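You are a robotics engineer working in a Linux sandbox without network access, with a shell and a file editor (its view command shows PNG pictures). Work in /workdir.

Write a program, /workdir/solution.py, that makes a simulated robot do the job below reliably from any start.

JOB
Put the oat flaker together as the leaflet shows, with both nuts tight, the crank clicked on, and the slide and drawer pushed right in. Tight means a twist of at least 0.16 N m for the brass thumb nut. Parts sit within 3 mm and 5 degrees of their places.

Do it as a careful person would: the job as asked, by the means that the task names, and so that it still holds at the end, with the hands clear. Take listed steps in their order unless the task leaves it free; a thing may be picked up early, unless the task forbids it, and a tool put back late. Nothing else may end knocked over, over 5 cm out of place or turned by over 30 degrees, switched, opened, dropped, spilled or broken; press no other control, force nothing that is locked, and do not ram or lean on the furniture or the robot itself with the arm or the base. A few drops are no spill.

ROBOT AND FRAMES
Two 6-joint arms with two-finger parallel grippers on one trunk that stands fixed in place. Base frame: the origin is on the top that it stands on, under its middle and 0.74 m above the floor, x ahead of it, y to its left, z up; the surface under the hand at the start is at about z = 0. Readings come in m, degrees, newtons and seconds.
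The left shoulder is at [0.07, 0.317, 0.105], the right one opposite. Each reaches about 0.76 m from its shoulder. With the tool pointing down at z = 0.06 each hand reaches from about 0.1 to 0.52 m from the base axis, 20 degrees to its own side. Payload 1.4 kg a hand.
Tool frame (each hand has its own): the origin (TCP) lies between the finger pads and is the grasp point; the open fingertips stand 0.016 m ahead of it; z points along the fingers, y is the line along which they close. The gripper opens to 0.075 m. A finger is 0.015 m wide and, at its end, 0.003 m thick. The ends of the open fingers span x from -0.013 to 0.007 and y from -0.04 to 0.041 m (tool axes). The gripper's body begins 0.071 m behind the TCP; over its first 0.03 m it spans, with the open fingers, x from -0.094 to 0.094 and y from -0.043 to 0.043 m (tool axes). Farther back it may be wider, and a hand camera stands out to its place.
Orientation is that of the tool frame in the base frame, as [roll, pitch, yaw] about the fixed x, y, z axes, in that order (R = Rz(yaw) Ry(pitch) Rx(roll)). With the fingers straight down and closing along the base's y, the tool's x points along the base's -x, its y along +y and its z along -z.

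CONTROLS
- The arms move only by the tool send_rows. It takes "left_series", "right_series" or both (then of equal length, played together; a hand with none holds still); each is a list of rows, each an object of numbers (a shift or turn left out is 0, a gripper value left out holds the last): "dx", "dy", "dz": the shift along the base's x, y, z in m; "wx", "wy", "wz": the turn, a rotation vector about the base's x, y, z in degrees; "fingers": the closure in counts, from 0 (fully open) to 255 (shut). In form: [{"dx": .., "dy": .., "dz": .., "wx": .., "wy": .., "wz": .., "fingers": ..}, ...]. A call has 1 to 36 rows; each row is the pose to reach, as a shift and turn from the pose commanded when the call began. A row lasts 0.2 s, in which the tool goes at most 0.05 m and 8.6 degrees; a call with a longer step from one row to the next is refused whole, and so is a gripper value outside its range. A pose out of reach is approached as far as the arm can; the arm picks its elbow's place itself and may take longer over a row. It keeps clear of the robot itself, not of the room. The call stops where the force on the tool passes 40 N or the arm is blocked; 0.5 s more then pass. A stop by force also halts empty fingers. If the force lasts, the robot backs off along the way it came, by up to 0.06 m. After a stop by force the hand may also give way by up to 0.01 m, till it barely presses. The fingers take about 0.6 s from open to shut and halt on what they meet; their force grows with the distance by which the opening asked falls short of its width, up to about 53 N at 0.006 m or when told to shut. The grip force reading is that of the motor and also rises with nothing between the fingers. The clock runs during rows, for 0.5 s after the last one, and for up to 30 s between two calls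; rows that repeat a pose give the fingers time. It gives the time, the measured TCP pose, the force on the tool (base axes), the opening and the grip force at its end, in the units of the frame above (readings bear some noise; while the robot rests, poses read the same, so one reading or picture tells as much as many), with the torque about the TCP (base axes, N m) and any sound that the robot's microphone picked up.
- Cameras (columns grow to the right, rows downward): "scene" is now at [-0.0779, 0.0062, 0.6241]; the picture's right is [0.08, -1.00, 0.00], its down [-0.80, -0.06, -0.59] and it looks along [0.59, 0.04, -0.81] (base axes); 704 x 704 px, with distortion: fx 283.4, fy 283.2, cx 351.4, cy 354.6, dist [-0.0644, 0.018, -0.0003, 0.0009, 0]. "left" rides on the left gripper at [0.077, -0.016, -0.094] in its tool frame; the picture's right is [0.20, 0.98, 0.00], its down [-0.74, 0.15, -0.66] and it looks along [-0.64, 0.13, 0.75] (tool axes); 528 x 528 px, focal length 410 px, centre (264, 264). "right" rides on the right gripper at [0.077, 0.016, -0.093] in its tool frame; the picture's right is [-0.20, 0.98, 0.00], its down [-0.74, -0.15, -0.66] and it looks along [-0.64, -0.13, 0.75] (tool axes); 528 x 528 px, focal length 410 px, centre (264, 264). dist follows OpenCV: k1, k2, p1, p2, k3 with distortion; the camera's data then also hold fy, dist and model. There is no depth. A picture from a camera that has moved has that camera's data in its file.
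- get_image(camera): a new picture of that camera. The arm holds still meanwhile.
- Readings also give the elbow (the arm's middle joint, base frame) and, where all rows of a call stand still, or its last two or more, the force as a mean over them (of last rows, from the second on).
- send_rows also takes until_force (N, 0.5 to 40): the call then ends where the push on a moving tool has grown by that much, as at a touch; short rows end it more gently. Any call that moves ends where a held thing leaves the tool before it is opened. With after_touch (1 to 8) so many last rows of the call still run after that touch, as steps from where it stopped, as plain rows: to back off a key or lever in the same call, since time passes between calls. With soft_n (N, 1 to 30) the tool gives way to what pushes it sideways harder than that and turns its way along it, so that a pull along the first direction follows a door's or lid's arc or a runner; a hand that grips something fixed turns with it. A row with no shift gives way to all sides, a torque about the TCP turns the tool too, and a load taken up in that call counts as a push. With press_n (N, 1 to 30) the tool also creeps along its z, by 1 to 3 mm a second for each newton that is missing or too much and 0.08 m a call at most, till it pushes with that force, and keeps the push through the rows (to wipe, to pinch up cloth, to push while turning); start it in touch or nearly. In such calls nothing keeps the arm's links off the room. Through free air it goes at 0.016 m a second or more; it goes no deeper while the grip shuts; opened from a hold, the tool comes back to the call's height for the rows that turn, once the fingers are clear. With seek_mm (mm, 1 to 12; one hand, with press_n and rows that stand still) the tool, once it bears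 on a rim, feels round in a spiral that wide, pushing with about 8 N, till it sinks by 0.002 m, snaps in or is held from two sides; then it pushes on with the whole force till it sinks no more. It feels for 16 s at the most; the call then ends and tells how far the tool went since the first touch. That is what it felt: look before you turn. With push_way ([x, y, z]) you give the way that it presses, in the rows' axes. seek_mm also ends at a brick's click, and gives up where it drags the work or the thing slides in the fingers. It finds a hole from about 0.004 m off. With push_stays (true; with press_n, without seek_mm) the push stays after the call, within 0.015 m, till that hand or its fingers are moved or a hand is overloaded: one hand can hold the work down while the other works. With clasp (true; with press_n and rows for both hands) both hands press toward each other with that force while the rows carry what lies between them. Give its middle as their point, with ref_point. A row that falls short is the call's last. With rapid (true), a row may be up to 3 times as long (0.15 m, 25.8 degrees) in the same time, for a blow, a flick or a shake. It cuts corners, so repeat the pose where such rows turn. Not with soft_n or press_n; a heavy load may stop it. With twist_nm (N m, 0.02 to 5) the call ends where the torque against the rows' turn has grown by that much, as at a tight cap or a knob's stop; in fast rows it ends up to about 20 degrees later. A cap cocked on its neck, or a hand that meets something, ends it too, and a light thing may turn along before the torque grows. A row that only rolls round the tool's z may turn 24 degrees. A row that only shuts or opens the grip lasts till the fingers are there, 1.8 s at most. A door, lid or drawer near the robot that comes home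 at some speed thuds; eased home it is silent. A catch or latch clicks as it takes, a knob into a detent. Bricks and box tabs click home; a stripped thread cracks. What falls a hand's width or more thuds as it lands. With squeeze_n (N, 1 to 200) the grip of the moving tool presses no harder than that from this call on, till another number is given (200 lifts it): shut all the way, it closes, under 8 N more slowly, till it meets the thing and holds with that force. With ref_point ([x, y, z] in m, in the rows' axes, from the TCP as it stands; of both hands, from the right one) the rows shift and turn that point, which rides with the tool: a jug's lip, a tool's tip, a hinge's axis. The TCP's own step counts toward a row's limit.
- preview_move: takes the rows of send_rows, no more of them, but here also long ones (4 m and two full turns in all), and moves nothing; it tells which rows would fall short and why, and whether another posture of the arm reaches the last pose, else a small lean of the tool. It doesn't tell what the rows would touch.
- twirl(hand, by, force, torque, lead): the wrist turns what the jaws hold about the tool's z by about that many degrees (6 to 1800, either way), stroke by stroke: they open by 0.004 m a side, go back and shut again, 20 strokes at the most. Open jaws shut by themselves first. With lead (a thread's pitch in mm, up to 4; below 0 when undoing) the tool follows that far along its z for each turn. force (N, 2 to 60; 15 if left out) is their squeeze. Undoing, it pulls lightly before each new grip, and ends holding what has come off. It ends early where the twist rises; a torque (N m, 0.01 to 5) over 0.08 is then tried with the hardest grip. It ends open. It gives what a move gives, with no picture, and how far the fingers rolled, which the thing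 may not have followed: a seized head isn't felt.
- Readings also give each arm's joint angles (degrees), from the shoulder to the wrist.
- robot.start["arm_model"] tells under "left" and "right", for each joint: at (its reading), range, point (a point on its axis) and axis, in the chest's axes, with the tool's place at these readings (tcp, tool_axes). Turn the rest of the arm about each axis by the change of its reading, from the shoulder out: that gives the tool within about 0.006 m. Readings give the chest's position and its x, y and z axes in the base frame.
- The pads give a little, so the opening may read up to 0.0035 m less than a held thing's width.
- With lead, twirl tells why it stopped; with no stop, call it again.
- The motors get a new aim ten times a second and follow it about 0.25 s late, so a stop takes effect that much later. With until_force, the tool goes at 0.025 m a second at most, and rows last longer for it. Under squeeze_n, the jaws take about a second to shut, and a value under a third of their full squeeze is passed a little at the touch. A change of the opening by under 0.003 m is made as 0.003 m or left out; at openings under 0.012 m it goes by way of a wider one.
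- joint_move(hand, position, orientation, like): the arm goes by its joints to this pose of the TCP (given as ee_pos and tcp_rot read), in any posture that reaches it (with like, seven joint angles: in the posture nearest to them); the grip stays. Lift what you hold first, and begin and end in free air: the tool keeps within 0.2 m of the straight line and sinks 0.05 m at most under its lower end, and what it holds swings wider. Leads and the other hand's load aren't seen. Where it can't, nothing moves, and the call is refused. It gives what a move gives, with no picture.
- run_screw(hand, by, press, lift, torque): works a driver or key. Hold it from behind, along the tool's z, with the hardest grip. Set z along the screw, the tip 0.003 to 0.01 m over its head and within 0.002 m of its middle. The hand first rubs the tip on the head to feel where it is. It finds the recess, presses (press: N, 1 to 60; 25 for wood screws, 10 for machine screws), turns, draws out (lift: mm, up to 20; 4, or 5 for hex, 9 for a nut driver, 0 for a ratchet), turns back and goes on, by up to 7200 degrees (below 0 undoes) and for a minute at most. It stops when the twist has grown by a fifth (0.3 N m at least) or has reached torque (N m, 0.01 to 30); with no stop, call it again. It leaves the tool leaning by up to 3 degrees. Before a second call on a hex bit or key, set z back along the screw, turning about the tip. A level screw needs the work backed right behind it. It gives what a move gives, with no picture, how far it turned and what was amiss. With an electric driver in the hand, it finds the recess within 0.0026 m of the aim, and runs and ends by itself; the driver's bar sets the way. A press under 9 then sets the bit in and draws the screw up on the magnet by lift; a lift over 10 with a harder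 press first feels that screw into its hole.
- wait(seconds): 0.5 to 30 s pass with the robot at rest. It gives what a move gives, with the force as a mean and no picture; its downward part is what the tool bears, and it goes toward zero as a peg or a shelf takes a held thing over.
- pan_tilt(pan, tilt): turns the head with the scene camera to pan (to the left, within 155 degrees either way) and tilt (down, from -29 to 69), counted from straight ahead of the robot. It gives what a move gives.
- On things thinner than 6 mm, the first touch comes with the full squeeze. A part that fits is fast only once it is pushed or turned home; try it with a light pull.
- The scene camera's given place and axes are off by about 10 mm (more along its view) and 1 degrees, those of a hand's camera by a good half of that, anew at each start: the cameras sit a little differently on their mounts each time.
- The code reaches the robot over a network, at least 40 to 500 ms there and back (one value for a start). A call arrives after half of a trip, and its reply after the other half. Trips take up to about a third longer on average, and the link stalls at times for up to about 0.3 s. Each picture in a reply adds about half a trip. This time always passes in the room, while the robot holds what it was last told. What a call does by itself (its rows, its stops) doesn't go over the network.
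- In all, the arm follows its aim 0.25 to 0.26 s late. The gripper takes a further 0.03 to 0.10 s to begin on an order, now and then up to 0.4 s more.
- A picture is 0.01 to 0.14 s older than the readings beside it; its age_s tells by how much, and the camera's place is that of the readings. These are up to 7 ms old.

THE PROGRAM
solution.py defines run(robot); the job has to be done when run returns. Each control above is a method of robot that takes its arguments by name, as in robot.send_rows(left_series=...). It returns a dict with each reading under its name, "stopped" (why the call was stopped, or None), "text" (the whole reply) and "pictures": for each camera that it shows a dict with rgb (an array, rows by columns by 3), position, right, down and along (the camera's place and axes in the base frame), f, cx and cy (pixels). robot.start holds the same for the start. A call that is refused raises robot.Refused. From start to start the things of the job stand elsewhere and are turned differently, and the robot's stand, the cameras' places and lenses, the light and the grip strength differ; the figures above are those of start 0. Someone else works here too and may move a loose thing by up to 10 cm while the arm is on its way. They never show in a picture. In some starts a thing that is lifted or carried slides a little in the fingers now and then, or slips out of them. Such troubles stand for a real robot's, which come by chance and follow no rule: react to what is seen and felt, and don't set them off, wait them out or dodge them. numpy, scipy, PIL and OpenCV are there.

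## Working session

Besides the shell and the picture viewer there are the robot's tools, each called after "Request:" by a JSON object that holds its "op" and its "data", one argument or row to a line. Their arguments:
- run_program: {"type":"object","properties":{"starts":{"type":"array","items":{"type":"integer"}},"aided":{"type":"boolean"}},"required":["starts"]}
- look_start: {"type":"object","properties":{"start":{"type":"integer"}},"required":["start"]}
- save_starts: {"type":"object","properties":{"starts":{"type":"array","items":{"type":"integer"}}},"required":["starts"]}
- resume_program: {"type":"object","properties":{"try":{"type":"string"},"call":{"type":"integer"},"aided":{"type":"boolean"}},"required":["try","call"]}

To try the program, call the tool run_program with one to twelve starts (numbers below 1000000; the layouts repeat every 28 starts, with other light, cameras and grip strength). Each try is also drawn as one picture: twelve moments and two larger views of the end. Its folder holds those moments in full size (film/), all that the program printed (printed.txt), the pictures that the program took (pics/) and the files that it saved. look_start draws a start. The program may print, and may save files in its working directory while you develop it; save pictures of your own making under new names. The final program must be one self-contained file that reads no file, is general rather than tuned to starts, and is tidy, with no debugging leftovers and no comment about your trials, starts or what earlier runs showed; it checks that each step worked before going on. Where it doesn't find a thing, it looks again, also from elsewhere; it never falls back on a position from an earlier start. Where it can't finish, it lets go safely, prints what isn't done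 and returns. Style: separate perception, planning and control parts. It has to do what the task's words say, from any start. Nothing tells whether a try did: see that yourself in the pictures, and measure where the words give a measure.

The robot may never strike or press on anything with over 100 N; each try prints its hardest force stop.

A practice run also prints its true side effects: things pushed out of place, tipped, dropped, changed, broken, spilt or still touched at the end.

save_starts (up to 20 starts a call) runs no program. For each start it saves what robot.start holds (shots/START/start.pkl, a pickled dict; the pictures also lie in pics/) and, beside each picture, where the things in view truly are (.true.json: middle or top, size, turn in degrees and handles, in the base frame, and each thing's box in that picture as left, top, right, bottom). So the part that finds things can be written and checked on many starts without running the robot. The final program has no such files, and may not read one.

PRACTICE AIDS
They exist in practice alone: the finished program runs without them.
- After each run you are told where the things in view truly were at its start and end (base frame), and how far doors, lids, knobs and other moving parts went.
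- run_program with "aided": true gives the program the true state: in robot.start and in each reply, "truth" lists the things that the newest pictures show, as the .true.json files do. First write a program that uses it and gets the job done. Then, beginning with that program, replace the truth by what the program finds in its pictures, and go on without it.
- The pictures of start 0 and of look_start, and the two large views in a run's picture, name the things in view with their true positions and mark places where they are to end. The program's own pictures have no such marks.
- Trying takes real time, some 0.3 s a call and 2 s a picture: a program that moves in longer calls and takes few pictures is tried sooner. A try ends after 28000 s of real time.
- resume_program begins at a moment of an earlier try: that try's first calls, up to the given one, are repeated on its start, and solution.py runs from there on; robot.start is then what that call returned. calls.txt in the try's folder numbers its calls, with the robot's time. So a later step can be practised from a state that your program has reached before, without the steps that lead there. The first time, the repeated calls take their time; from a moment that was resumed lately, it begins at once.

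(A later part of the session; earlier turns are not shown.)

```bash
cd /workdir; ls; wc -l src/*; ls dev snap runs | head -150
```

```text
dev
old
pics
runs
shots
snap
solution.py
src
start0
view
    94 src/a_geometry.py
   127 src/b_shapes.py
   145 src/c_parts.py
    81 src/d_kinematics.py
   235 src/e_world.py
   232 src/f_vision.py
   301 src/g_perception.py
   153 src/g_survey.py
   515 src/h_planning.py
   176 src/h_seats.py
   180 src/i_control.py
   284 src/j_skills.py
   236 src/k_handling.py
   122 src/l_fastening.py
   143 src/m_job.py
  3024 total
dev:
__pycache__
basic.py
build.py
cache
cal1.pkl
cal2.pkl
cal3.pkl
calrun.py
crankblock.py
crop.py
drops.py
ed.py
exp1.py
exp2.py
exp3.py
feas.py
fitlab.py
fr.py
fr2.py
fr3.py
fr4.py
frames.pkl
full.py
gbias.py
guardfit.py
guardprobe.py
harness.py
hov.py
inv.py
kin.py
lab.py
lag.py
lg.sh
loader.py
logs.py
main1.py
mc.py
off.py
ov.py
pics.py
scale.py
scale2.py
seg.py
selfc.py
shapefit.py
sheet.py
slips.py
sunk.py
survey.py
tri.py
tries.py
weights.py
why.py

runs:
004_start0
005_start0
006_start0
007_start2
008_start1
008_start2
008_start3
009_start1
010_start1
011_start1
012_start1
013_start1
014_start0
014_start13
014_start16
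014_start17
014_start2
014_start21
014_start25
014_start4
014_start7
014_start9
015_start0
015_start13
015_start16
015_start21
015_start7
016_start16
016_start21
017_start0
017_start16
017_start21
017_start7
018_start0
018_start16
018_start21
018_start7
019_start16
020_start16
021_start16
022_start16
023_start16
024_start16
025_start16
026_start16
027_start16
028_start16
029_start16
030_start16
031_start16
032_start16
033_start16
034_start16
035_start16
036_start16
037_start12
037_start2
037_start20
037_start24
037_start3
037_start4
037_start7
037_start9
038_start24
039_start16
040_start28
040_start29
040_start33
040_start34
040_start36
040_start38
040_start39
040_start40
041_start16
041_start28
041_start40
041_start9
042_start16
042_start40
042_start9
043_start36
044_start36
045_start36
046_start36
047_start41
047_start42
047_start43
047_start44
047_start45
047_start46
047_start47
047_start66
048_start44
049_start48
```

```bash
cd /workdir; cat src/h_planning.py
```

```text
# =====================================================================================
# Planning: room around the arms, paths, places to look from, grasps
# =====================================================================================

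LINK_SPHERES = np.array([  # link; how far along it and out from it; radius
    (0, 60, 0, 40), (0, 130, 0, 40), (0, 200, 0, 42), (1, 0, 0, 56), (1, 22, 38, 54), (1, 55, 48, 52), (1, 95, 38, 44),
    (1, 135, 28, 44), (1, 175, 18, 44), (1, 215, 9, 46), (2, 0, 0, 48), (2, 35, 40, 40), (2, 74, 0, 40), (2, 74, 40, 40),
    (2, 74, 68, 38)])
LINK_RADII = LINK_SPHERES[:, 3] * MM


def link_points(links):
    """The centres of the spheres that cover an arm, for rows of its shoulder, elbow, pitch joint and wrist."""
    along = np.diff(links, axis=1)
    along /= np.linalg.norm(along, axis=2, keepdims=True)
    across = np.cross(along[:, :1], along[:, 1:2])
    out = np.cross(along, across / np.maximum(np.linalg.norm(across, axis=2, keepdims=True), 1e-9))
    k = LINK_SPHERES[:, 0]
    return links[:, k] + MM * (LINK_SPHERES[:, 1:2] * along[:, k] + LINK_SPHERES[:, 2:3] * out[:, k])


def placed_points(poses, spheres):
    return np.einsum("nij,sj->nsi", poses[:, :3, :3], spheres[:, :3]) + poses[:, None, :3, 3]


class Space:
    """The room that one arm has: the table, all things but the skipped ones, and the other arm.

    The robot itself keeps its hands well away from its own body; the guarded spheres of the hand and the
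    posts are a rough stand-in for that, and the caution is added to them.  Loose things are placed less
    surely and are easily upset, so all but the fingers give them a wider berth.
    """

    FAR = 0.06
    GUARDED = np.array([(-20, 0, -50, 127), (94, 0, -74, 76), (-65, 0, -117, 134)]) * MM

    def __init__(self, world, arm, skip=(), alone=False, caution=0.0):
        self.arm, self.kin, self.caution = arm, arm.kin, caution
        self.bodies = [(thing.shape, inverse(thing.pose), thing.middle, world.is_loose(thing)) for thing in world.things
                       if thing.holder is not arm and thing not in skip]
        other = world.other(arm)
        T, links = other.kin.chain(other.joints)
        feet = [(*a.kin.mount[:2, 3], z, 0.06) for a in world.arms for z in (0.02, 0.09)]
        spheres = other.spheres()[other.spheres()[:, 3] > 0.003]
        self.balls = np.array(feet) if alone else np.vstack([
            feet, np.c_[link_points(links)[0], LINK_RADII], np.c_[placed_points(T, spheres)[0], spheres[:, 3]]])
        self.posts = [(a.kin.mount[:3, 3], 0.088 * Z, 0.0) for a in world.arms]
        self.posts += [(-0.095 * X, 0.7 * Z, -0.005), (0 * X, 0.072 * Z, -0.024)]
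        if not alone:
            self.posts.append((links[0, 0], links[0, 1] - links[0, 0], -0.015))

    def guard_gap(self, poses):
        points, gaps = placed_points(poses, self.GUARDED), []
        for foot, span, radius in self.posts:
            nearest = foot + np.clip((points - foot) @ span / (span @ span), 0, 1)[..., None] * span
            gaps.append(np.linalg.norm(points - nearest, axis=2) - self.GUARDED[:, 3] - radius)
        return np.min(gaps, axis=(0, 2)) - self.caution

    def distance(self, points, radii):
        """The gaps that rows of spheres have."""
        flat, radii = points.reshape(-1, 3), np.tile(radii, len(points))
        gap, widened = np.minimum(flat[:, 2] - radii, self.FAR), radii + np.clip(0.6 * (radii - 0.005), 0, 0.006)
        tree = cKDTree(flat, balanced_tree=False, compact_nodes=False)
        for shape, back, middle, loose in self.bodies:
            near = np.array(tree.query_ball_point(middle, shape.radius + 2 * self.FAR), int)
            local, sizes = apply(back, flat[near]), (widened if loose else radii)[near]
            beyond = np.maximum(np.maximum(shape.low - local, local - shape.high), 0)
            close = np.sqrt((beyond * beyond).sum(1)) - sizes < gap[near]
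            near = near[close]
            gap[near] = np.minimum(gap[near], shape.distance(local[close]) - sizes[close])
        low, high = flat.min(0) - 2 * self.FAR, flat.max(0) + 2 * self.FAR
        for ball in self.balls[((self.balls[:, :3] > low - 0.06) & (self.balls[:, :3] < high + 0.06)).all(1)]:
            away = flat - ball[:3]
            gap = np.minimum(gap, np.sqrt((away * away).sum(1)) - radii - ball[3])
        return gap.reshape(len(points), -1)

    def shows(self, eye, target):
        """Whether nothing stands between two points."""
        line = eye + np.linspace(0, 0.88, 25)[:, None] * (target - eye)
        return self.distance(line[None], np.zeros(len(line))).min() > 0.004

    def gaps(self, joints, spheres):
        """For rows of joints: where these spheres of the hand and those of the links are, their gaps, and the guard gap."""
        T, links = self.kin.chain(joints)
        hand, arm = placed_points(T, spheres), link_points(links)
        points = np.concatenate([hand, arm[:, 2:]], 1)
        gaps = self.distance(points, np.r_[spheres[:, 3], LINK_RADII[2:]])
        for k in range(4):
            own = np.linalg.norm(hand - arm[:, k, None], axis=2) - spheres[:, 3] - LINK_RADII[k]
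            gaps[:, :len(spheres)] = np.minimum(gaps[:, :len(spheres)], own)
        return points, gaps, self.guard_gap(T)

    def room(self, joints, spheres):
        """The least gap for each row of joints; a small guard gap is a drawback but no bar."""
        _, gaps, guard = self.gaps(joints, spheres)
        guard = np.interp(guard, [-0.1, -0.04, 0, 0.025, 0.07], [-0.01, 0.0005, 0.002, 0.01, self.FAR])
        return np.minimum(gaps.min(1), guard)


class PathPlanner:
    """Finds joint paths from a start to a goal for one arm, whose hand and load are given as spheres in the tool frame.

    Every sphere keeps the margin, save near an end of the path where it has less room than that.
    """

    WEIGHTS = np.array([1, 1, 1, 0.7, 0.6, 0.4])

    def __init__(self, space, spheres, start, goal, margin, random):
        self.space, self.kin, self.spheres, self.margin, self.random = space, space.kin, spheres, margin, random
        self.ends = np.array([start, goal])
        self.end_points, gaps, guard = space.gaps(self.ends, spheres)
        self.end_gaps, self.end_guard = np.minimum(gaps - 0.003, gaps / 2), guard - 0.003

    def path(self):
        """Closely spaced rows of joints, or None."""
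        route = self.ends if self._free(*self.ends) else self._shortest(self._via_points(), 40)
        if route is None:
            points = self._explore()
            route = None if points is None else self._shortest(points, len(points) ** 2)
        return None if route is None else np.vstack([self._line(a, b) for a, b in zip(route, route[1:])])

    def _line(self, a, b):
        return a + (b - a) * np.linspace(0, 1, int(np.abs((b - a) * self.WEIGHTS).max() / 1.5) + 2)[:, None]

    def _clear(self, rows):
        points, gaps, guard = self.space.gaps(rows, self.spheres)
        away = np.linalg.norm(points[:, None] - self.end_points, axis=3)
        needed = np.minimum(self.margin, (self.end_gaps + 0.2 * away).min(1))
        guarded = (self.end_guard + (0.2 + 8 * self.space.caution) * away[..., 0]).min(1)
        return (gaps >= needed).all(1) & (guard >= np.minimum(self.margin + 0.014, guarded))

    def _free(self, a, b):
        rows = self._line(a, b)
        return self._clear(rows[1::5]).all() and self._clear(rows).all()

    def _within_limits(self, rows):
        return np.clip(rows, np.maximum(self.kin.low + 2, [-360, -360, 32, -360, -360, -360]), self.kin.high - 2)

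    def _strewn(self, count):
        """Rows of joints about the straight line between the ends, mostly higher up."""
        along = self.ends[0] + self.random.random((count, 1)) * (self.ends[1] - self.ends[0])
        return along + self.random.normal([0, -12, -12, 0, 0, 0], [15, 15, 15, 15, 10, 10], (count, 6))

    def _via_points(self):
        found = list(self._strewn(25))
        for T in self.kin.chain(self.ends)[0]:
            ways = (-T[:3, 2], Z, -X, X, Y, -Y)
            joints, slack = self.kin.solve([pose(d * way) @ T for way in ways for d in (0.02, 0.05, 0.1)])
            found += list(joints[slack > 0])
        for q in np.linspace(*self.ends, 5):
            found += [q - [0, up, bend, 0, 0, 0] for up, bend in ((8, 8), (15, 5), (5, 20), (20, 25), (35, 10), (25, -15))]
        found = self._within_limits(found)
        return found[self._clear(found)]

    def _explore(self):
        """Grows a tree of short steps from each end till the two can be joined; gives the points on that way, or None."""
        trees, parents = [self.ends[:1], self.ends[1:]], [[-1], [-1]]
        for side in (0, 1) * 120:
            own, other = trees[side], trees[1 - side]
            nearby = own[self.random.integers(len(own), size=16)] + self.random.normal(0, 8, (16, 6)) / self.WEIGHTS
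            targets = np.vstack([self._strewn(8), nearby, other[self.random.integers(len(other), size=4)]])
            lengths, nearest = cKDTree(own * self.WEIGHTS).query(targets * self.WEIGHTS)
            reached = self._within_limits(own[nearest] + (targets - own[nearest]) * 7 / np.maximum(lengths, 7)[:, None])
            free = self._clear(reached)
            if not free.any():
                continue
            free[free] = self._clear(np.vstack(np.linspace(own[nearest[free]], reached[free], 4)[1:3])).reshape(2, -1).all(0)
            trees[side] = np.vstack([own, reached[free]])
            parents[side] += list(nearest[free])
            lengths, nearest = cKDTree(other * self.WEIGHTS).query(reached[free] * self.WEIGHTS)
            for k in np.argsort(lengths)[:2]:
                if self._free(reached[free][k], other[nearest[k]]):
                    branches = [[len(own) + k], [nearest[k]]][::1 - 2 * side]
                    for branch, parent in zip(branches, parents):
                        while branch[-1] > 0:
                            branch.append(parent[branch[-1]])
                    return np.vstack([tree[branch] for tree, branch in zip(trees, branches)])
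        return None

    def _shortest(self, points, tries):
        """The cheapest route between the ends by way of some points; edges are only tested when a route needs them."""
        nodes = np.vstack([self.ends, points])
        cost = np.linalg.norm((nodes[:, None] - nodes) * self.WEIGHTS, axis=2) + 5
        tested = set()
        for _ in range(tries):
            total, before = dijkstra(cost, indices=0, return_predecessors=True)
            if not np.isfinite(total[1]):
                return None
            route = [1]
            while route[-1] != 0:
                route.append(before[route[-1]])
            for edge in zip(route, route[1:]):
                if edge not in tested and not self._free(nodes[edge[0]], nodes[edge[1]]):
                    cost[edge] = cost[edge[::-1]] = 0
                    break
                tested.update((edge, edge[::-1]))
            else:
                return nodes[route[::-1]]
        return None


VIEW_TURNS = np.array([turn(Z, yaw) @ turn(Y, -pitch) @ turn(X, lean) @ FINGERS_DOWN for yaw in range(-180, 180, 15)
                       for pitch in range(-30, 61, 10) for lean in range(-45, 46, 15)])


def viewpoints(world, arm, target, distance, elevation, azimuth=None, room=0.02, skip=(), limit=3):
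    """Tool poses from which the hand's camera sees the target, the best first.

    The camera should look down by the elevation and, if one is given, toward the azimuth.
    """
    ranges = distance * np.array([1.0, 1.15, 1.35])
    poses = np.repeat(VIEW_TURNS, len(ranges), axis=0)
    ranges = np.tile(ranges, len(VIEW_TURNS))
    sight = poses[:, :3, :3] @ arm.camera[:3, :3] @ unit([0, -0.17, 1])
    eyes = target - sight * ranges[:, None]
    poses[:, :3, 3] = eyes - poses[:, :3, :3] @ arm.camera[:3, 3]
    q, slack = arm.kin.solve(poses)
    cost = np.abs(np.degrees(np.arcsin(-sight[:, 2])) - elevation) + 60 * (ranges / distance - 1)
    cost += 0.04 * np.abs(q - arm.joints).sum(1) + 0.1 * np.abs(q[:, 4] - 90)
    if azimuth is not None:
        cost += 0.7 * np.abs(wrap(np.degrees(np.arctan2(sight[:, 1], sight[:, 0])) - azimuth))
    order = np.flatnonzero((slack > 3) & np.isfinite(arm.penalties(poses)))
    order = order[np.argsort(cost[order])]
    space, spheres, found = Space(world, arm), arm.spheres(None if world.load(arm) else Arm.FULL_OPENING), []
    hiding = Space(world, arm, skip, alone=True)
    for batch in np.array_split(order, max(1, len(order) // 25)):
        if len(batch) == 0 or len(found) >= limit:
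            break
        found += [poses[i] for i in batch[space.room(q[batch], spheres) > room] if hiding.shows(eyes[i], target)]
    return found[:limit]


def paced(kin, joints, room):
    """Thins a dense joint path out to rows of one time step each, shorter where there is little room."""
    poses = kin.chain(joints)[0]
    moves = np.diff(poses[:, :3, 3], axis=0)
    turned = Rotation.from_matrix(poses[1:, :3, :3] @ poses[:-1, :3, :3].transpose(0, 2, 1)).magnitude()
    lengths = np.maximum(np.linalg.norm(moves, axis=1), 0.33 * turned)
    time = np.r_[0, np.cumsum(lengths / np.clip(0.012 + 0.9 * np.minimum(room[1:], room[:-1]), 0.012, 0.044) + 1e-9)]
    ticks = np.linspace(0, time[-1], int(time[-1]) + 2)[1:]
    return np.stack([np.interp(ticks, time, column) for column in joints.T], 1)


class Stop:
    """A pose of a thing where it is taken or left.

    way is the shift that takes the thing or the open hand clear of there, and gap is how far each finger opens.
    The route lists poses that the thing passes through in the hand, the farthest first, and the mouth
    is a point that the hand's camera should see from the first of them.
    """

    def __init__(self, place, way, gap, route=None, mouth=None):
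        self.place, self.way, self.gap, self.mouth = place, np.asarray(way, float), gap, mouth
        self.route = route or [pose(way) @ place]

    def admits(self, tools):
        return np.ones(len(tools), bool)

    def backed_off(self, tools, part=1.0):
        """Tool poses moved along the way, save that an open hand goes backward instead of across its fingers."""
        across = (tools[..., :3, 1] @ self.way)[..., None]
        ways = self.way - across * tools[..., :3, 1] - np.abs(across) * tools[..., :3, 2]
        moved = np.array(tools)
        moved[..., :3, 3] += part * norm(self.way) * ways / (np.linalg.norm(ways, axis=-1, keepdims=True) + 1e-9)
        return moved


Move = collections.namedtuple("Move", "arm grasp source target")


def table_stop(thing, place):
    height = np.ptp(apply(place, thing.shape.corners)[:, 2])
    return Stop(place, Z * (0.012 + min(height, 0.022)), 0.006)


class Grasping:
    """Rates the grasps of one thing, for one arm."""

    def __init__(self, world, arm, thing):
        self.arm, self.kind = arm, thing.kind
        self.space = Space(world, arm, [thing], alone=True)
        self.known = {}

    def costs(self, stop):
        """What each grasp costs at a stop, as far as is known; infinite where it cannot be done."""
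        if stop not in self.known:
            tools = stop.place @ self.kind.grasps
            q, slack = self.arm.kin.solve(tools)
            camera = tools[:, 2] @ self.arm.nominal_camera[:, 3]
            guard = self.space.guard_gap(tools)
            able = (slack > 2.5) & (camera > 0.022) & (guard > -0.04) & stop.admits(tools)
            for poses in [place @ self.kind.grasps for place in stop.route] + [stop.backed_off(tools)]:
                slack[able] = np.minimum(slack[able], self.arm.kin.solve(poses[able])[1])
                able &= slack > 2.5
            lean = np.degrees(np.arccos(np.clip(-tools[:, 2, 2], -1, 1)))
            cost = self.kind.costs / 2 + 0.3 * np.maximum(10 - slack, 0) + 0.02 * np.abs(q[:, 4] - 90) + 0.03 * lean
            cost += 20 * max(0.0, norm((stop.place - self.arm.kin.mount)[:2, 3]) - 0.42) + 200 * np.maximum(-guard, 0)
            cost += self.arm.penalties(tools)
            if stop.mouth is not None:
                cameras = stop.route[0] @ self.kind.grasps @ self.arm.nominal_camera
                sight = stop.mouth - cameras[:, :3, 3]
                cost += 6 * ((sight * cameras[:, :3, 2]).sum(1) < 0.8 * np.linalg.norm(sight, axis=1))
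            self.known[stop] = np.where(able, cost, np.inf), set()
        return self.known[stop][0]

    def check(self, stop, grasp):
        """Adds the costs for want of room and of a view to one grasp; tells whether that was still to do."""
        costs, checked = self.known[stop]
        if grasp in checked:
            return False
        checked.add(grasp)
        tool = stop.place @ self.kind.grasps[grasp]
        joints = self.arm.kin.solve([stop.backed_off(tool, part) for part in (0, 0.3, 0.6, 1)])[0]
        room = self.space.room(joints, self.arm.spheres(self.kind.widths[grasp] + 2 * stop.gap)).min()
        if room > 0 and len(stop.route) > 1:
            joints = self.arm.kin.solve(np.array(stop.route) @ self.kind.grasps[grasp])[0]
            room = min(room, self.space.room(joints, self.arm.spheres(self.kind.widths[grasp])).min())
        if room > 0 and stop.mouth is None:
            eye = (stop.backed_off(tool) @ self.arm.nominal_camera)[:3, 3]
            costs[grasp] += 0 if self.space.shows(eye, apply(stop.place, self.kind.shape.middle)) else 3
        costs[grasp] += np.inf if room < 0.0005 else 1500 * max(0.003 - room, 0) + 150 * max(0.01 - room, 0)
        return True

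    def able(self, stop, grasps=None):
        """Whether any of the grasps can be done at a stop."""
        costs = self.costs(stop)
        for grasp in np.argsort(costs) if grasps is None else grasps:
            if np.isfinite(costs[grasp]):
                self.check(stop, grasp)
                if np.isfinite(costs[grasp]):
                    return True
        return False


def cheapest_moves(graspings, source, targets, halts=(), limit=np.inf, direct=True):
    """The cheapest chain of moves from the source to a target, by way of halts on the table; or None."""
    if not targets or not any(grasping.able(source) for grasping in graspings):
        return None
    stops = [source, *halts, *targets]
    first_target, size = 1 + len(halts), len(graspings[0].kind.grasps)

    def row(k):
        return np.concatenate([grasping.costs(stops[k]) for grasping in graspings])

    costs = np.array([row(k) for k in range(len(stops))])
    links = np.array([(costs + costs[k]).min(1) for k in range(len(stops))]) + 10
    for _ in range(1200):
        links[first_target:] = np.inf
        links[0, first_target:] += 0 if direct else np.inf
        total, before = dijkstra(links, indices=0, return_predecessors=True)
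        chain = [first_target + int(np.argmin(total[first_target:]))]
        if not total[chain[0]] < limit:
            return None
        while chain[0] != 0:
            chain.insert(0, before[chain[0]])
        moves, changed = [], set()
        for a, b in zip(chain, chain[1:]):
            which, grasp = divmod(int(np.argmin(costs[a] + costs[b])), size)
            moves.append(Move(graspings[which].arm, grasp, stops[a], stops[b]))
            changed.update(k for k in (a, b) if graspings[which].check(stops[k], grasp))
        if not changed:
            return moves
        for k in changed:
            costs[k] = row(k)
            links[k] = links[:, k] = (costs + costs[k]).min(1) + 10
    return None


def free_spots(world, thing, count, shunned):
    """Points on the table, within easy reach and apart from each other and the shunned ones, where a thing has room."""
    spots = np.array([(x, y, 0.0) for x in np.arange(0.14, 0.47, 0.02) for y in np.arange(-0.5, 0.51, 0.02)])
    for point in shunned:
        spots = spots[np.linalg.norm((spots - point)[:, :2], axis=1) > 0.15 + thing.shape.radius]
    others = [other for other in world.things if other is not thing]
    others += [obstacle(world.frame.place, (-100, 70), (-155, -80), (0, 130))]
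    room = np.min([other.distance(spots + z * Z) for other in others for z in (0.005, 0.05, 0.1)], 0) - thing.shape.radius
    reach = np.array([np.linalg.norm(spots - arm.kin.mount[:3, 3], axis=1) for arm in world.arms])
    merit = np.minimum(room, 0.08) - 0.5 * np.abs(reach.min(0) - 0.3) + 0.03 * (reach.max(0) < 0.42)
    merit[(room < 0.012) | (reach.min(0) < 0.2)] = -np.inf
    chosen = []
    while len(chosen) < count and np.isfinite(merit.max()):
        chosen.append(spots[np.argmax(merit)])
        merit[np.linalg.norm(spots - chosen[-1], axis=1) < 0.1] = -np.inf
    return chosen


def table_halts(world, thing, poses, shunned=()):
    """Stops on the table for a thing that is to lie in one of these ways."""
    return [table_stop(thing, thing.kind.at(spot, yaw, lying)) for spot in free_spots(world, thing, 6, shunned)
            for lying in poses for yaw in thing.kind.yaws(lying, 22.5)]


def toppling_poses(thing):
    """Poses, not too far turned from a tumbled thing's, from which it falls into one that is nearer to upright."""
    kind, up = thing.kind, thing.place[2, :3]
    poses = {tuple(T[2, :3].round()): T for T in (lying @ alike for lying in kind.lying for alike in kind.alike)}
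    tipped = [T @ turn(np.cross(up, T[2, :3]), 20) for T in poses.values()
              if abs(up @ T[2, :3]) < 0.5 and (T[2, :3] - up) @ kind.lying[0][2, :3] > 0.5]
    if not tipped and up[2] < -0.9:
        tipped = [turn(Y, 65 * side) for side in BOTH]
    return [on_table(kind.shape, T) for T in tipped]


def plan_moves(world, thing, targets):
    """Moves that bring a loose thing to a target, setting it down on the way if need be, or else begin to right it."""
    graspings = [Grasping(world, arm, thing) for arm in world.arms]
    source, toppling = table_stop(thing, thing.place), toppling_poses(thing)
    as_it_lies = [thing.place] if toppling else []
    return (cheapest_moves(graspings, source, targets, limit=26)
            or cheapest_moves(graspings, source, targets, table_halts(world, thing, thing.kind.halting))
            or cheapest_moves(graspings, source, table_halts(world, thing, toppling), table_halts(world, thing, as_it_lies)))


def plan_removal(world, thing, point):
    """The move that sets a loose thing down well away from a point, as a list; or None."""
    graspings = [Grasping(world, arm, thing) for arm in world.arms]
    halts = table_halts(world, thing, thing.kind.lying[:1], shunned=[point])
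    return cheapest_moves(graspings, table_stop(thing, thing.place), halts)


def blockers(world, thing, targets):
    """The loose parts, lightest first, but for any one of which a thing could be taken to a target."""
    near = [other for other in world.movable() if 0 < norm(other.middle - thing.middle) < other.shape.radius + 0.15]
    for other in sorted(near, key=lambda each: WEIGHTS[each.kind.name]):
        world.things.remove(other)
        moves = plan_moves(world, thing, targets)
        world.things.append(other)
        if moves:
            yield other


def shoves(world, thing):
    """Pushes along the table that leave a thing easier to grasp, the best first: where they begin, and their strokes."""
    graspings = [Grasping(world, arm, thing) for arm in world.arms]
    points = np.maximum(apply(thing.place, thing.shape.spheres[:, :3]), [-1, -1, 0.004])
    spots, rated = np.array(free_spots(world, thing, 6, ())), []
    tall = apply(thing.place, thing.shape.points)
    tall = tall[tall[:, 2] > 0.007]
    middle = (tall.min(0) + tall.max(0)) / 2
    for way in (T[:3, 0] for T in turns(Z, 22.5)):
        start = middle * [1, 1, 0] + 0.008 * Z + way * (((tall - middle) @ way).min() - 0.012)
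        for length in (0.015, 0.03, 0.05, 0.08):
            if graspings[0].space.distance(points[None] + length * way, np.zeros(len(points))).min() < 0.001:
                break
            stops = [table_stop(thing, spun(thing, yaw, length * way)) for yaw in (-30, 0, 30)]
            ease = sum(any(grasping.able(stop) for grasping in graspings) for stop in stops)
            remote = np.linalg.norm(spots - thing.middle - length * way, axis=1).min(initial=1)
            rated.append((ease - 5 * remote, start, (length + 0.01) * way))
    return [row[1:] for row in sorted(rated, key=lambda row: -row[0])]


def plan_retaking(world, thing, seat):
    """Moves that take a part which sits badly and put it into its seat anew; or None."""
    graspings = [Grasping(world, arm, thing) for arm in world.arms]
    return cheapest_moves(graspings, Stop(thing.place, seat.way, seat.gap), [seat])


def stops_in_reach(world, thing, stops):
    """The stops that a held thing can be taken to as it is held, the best first."""
    grasping = Grasping(world, thing.holder, thing)
    return sorted((stop for stop in stops if grasping.able(stop, [thing.grasp])),
                  key=lambda stop: grasping.costs(stop)[thing.grasp])


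def turning_strokes(world, nut, step=8):
    """The arm, and its tool poses in the nut's frame, for the longest clockwise stroke round a nut."""
    best = (-np.inf, None, None)
    for arm in world.arms:
        space = Space(world, arm, [nut], alone=True)
        outward = np.degrees(np.arctan2(*(nut.middle - arm.kin.mount[:3, 3])[1::-1])) - yaw_of(nut.place)
        for lean in (10, 15, 20, 25, 30, 35):
            grasp = shift(z=0.008) @ turn(Y, -lean) @ FINGERS_DOWN @ shift(z=-FINGERTIP)
            tools = np.array([turn(Z, outward - angle) @ grasp for angle in np.arange(-7, 8) * step])
            joints, slack = arm.kin.solve(nut.place @ tools)
            able = (slack > 4) & (space.room(joints, arm.spheres(0.034)) > 0.002)
            runs, count = ndimage.label(able)
            if count:
                tools = tools[runs == np.argmax(np.bincount(runs[able]))]
                best = max(best, (len(tools) * step - lean, arm, tools), key=lambda row: row[0])
    return best[1:]


def in_the_way(world, zone, places, but):
    """The loose parts that a shape would come close to in any of some poses."""
    points = placed_points(np.array(places), zone.spheres).reshape(-1, 3)
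    return [thing for thing in world.movable() if thing is not but and thing.distance(points).min() < 0.008]


PUSH_POINT = np.array([0.001, 0, FINGERTIP])
PUSH_TURNS = np.array([turn(Z, yaw) @ turn(Y, -pitch) @ FINGERS_DOWN @ turn(Z, roll) for yaw in range(-180, 180, 15)
                       for pitch in range(5, 91, 10) for roll in range(-180, 180, 30)])


def pushing_poses(world, thing, point, stroke, way, most):
    """Arms with their tool poses from which shut fingertips can push a point of a thing by the stroke; the best first.

    The hand comes from as far off as the way says, and slants against the stroke by so much at the most.
    """
    slant = np.degrees(np.arccos(np.clip(PUSH_TURNS[:, :3, 2] @ unit(stroke), -1, 1)))
    tools, slant = pose(point) @ PUSH_TURNS[slant <= most] @ pose(-PUSH_POINT), slant[slant <= most]
    found = []
    for arm in world.arms:
        spheres, able, cost = arm.spheres(0), np.arange(len(tools)), slant.copy()
        around, pushed = Space(world, arm, [thing], alone=True), spheres[spheres[:, 2] < 0.005]
        for step in (0 * stroke, stroke, stroke / 2, way):
            joints, slack = arm.kin.solve(pose(step) @ tools[able])
            able, joints = able[slack > 5], joints[slack > 5]
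            if len(able):
                room = around.room(joints, spheres)
                own = placed_points(inverse(thing.pose) @ tools[able], pushed)
                own = (thing.shape.distance(own.reshape(-1, 3)).reshape(len(able), -1) - pushed[:, 3]).min(1)
                cost[able] += 800 * np.maximum(0.012 - room, 0) + 0.5 * np.maximum(12 - slack[slack > 5], 0)
                able = able[(room > 0.003) & (own > 0.002)]
        found += [(cost[k], arm, tools[k]) for k in able]
    return [row[1:] for row in sorted(found, key=lambda row: row[0])[:3]]
```

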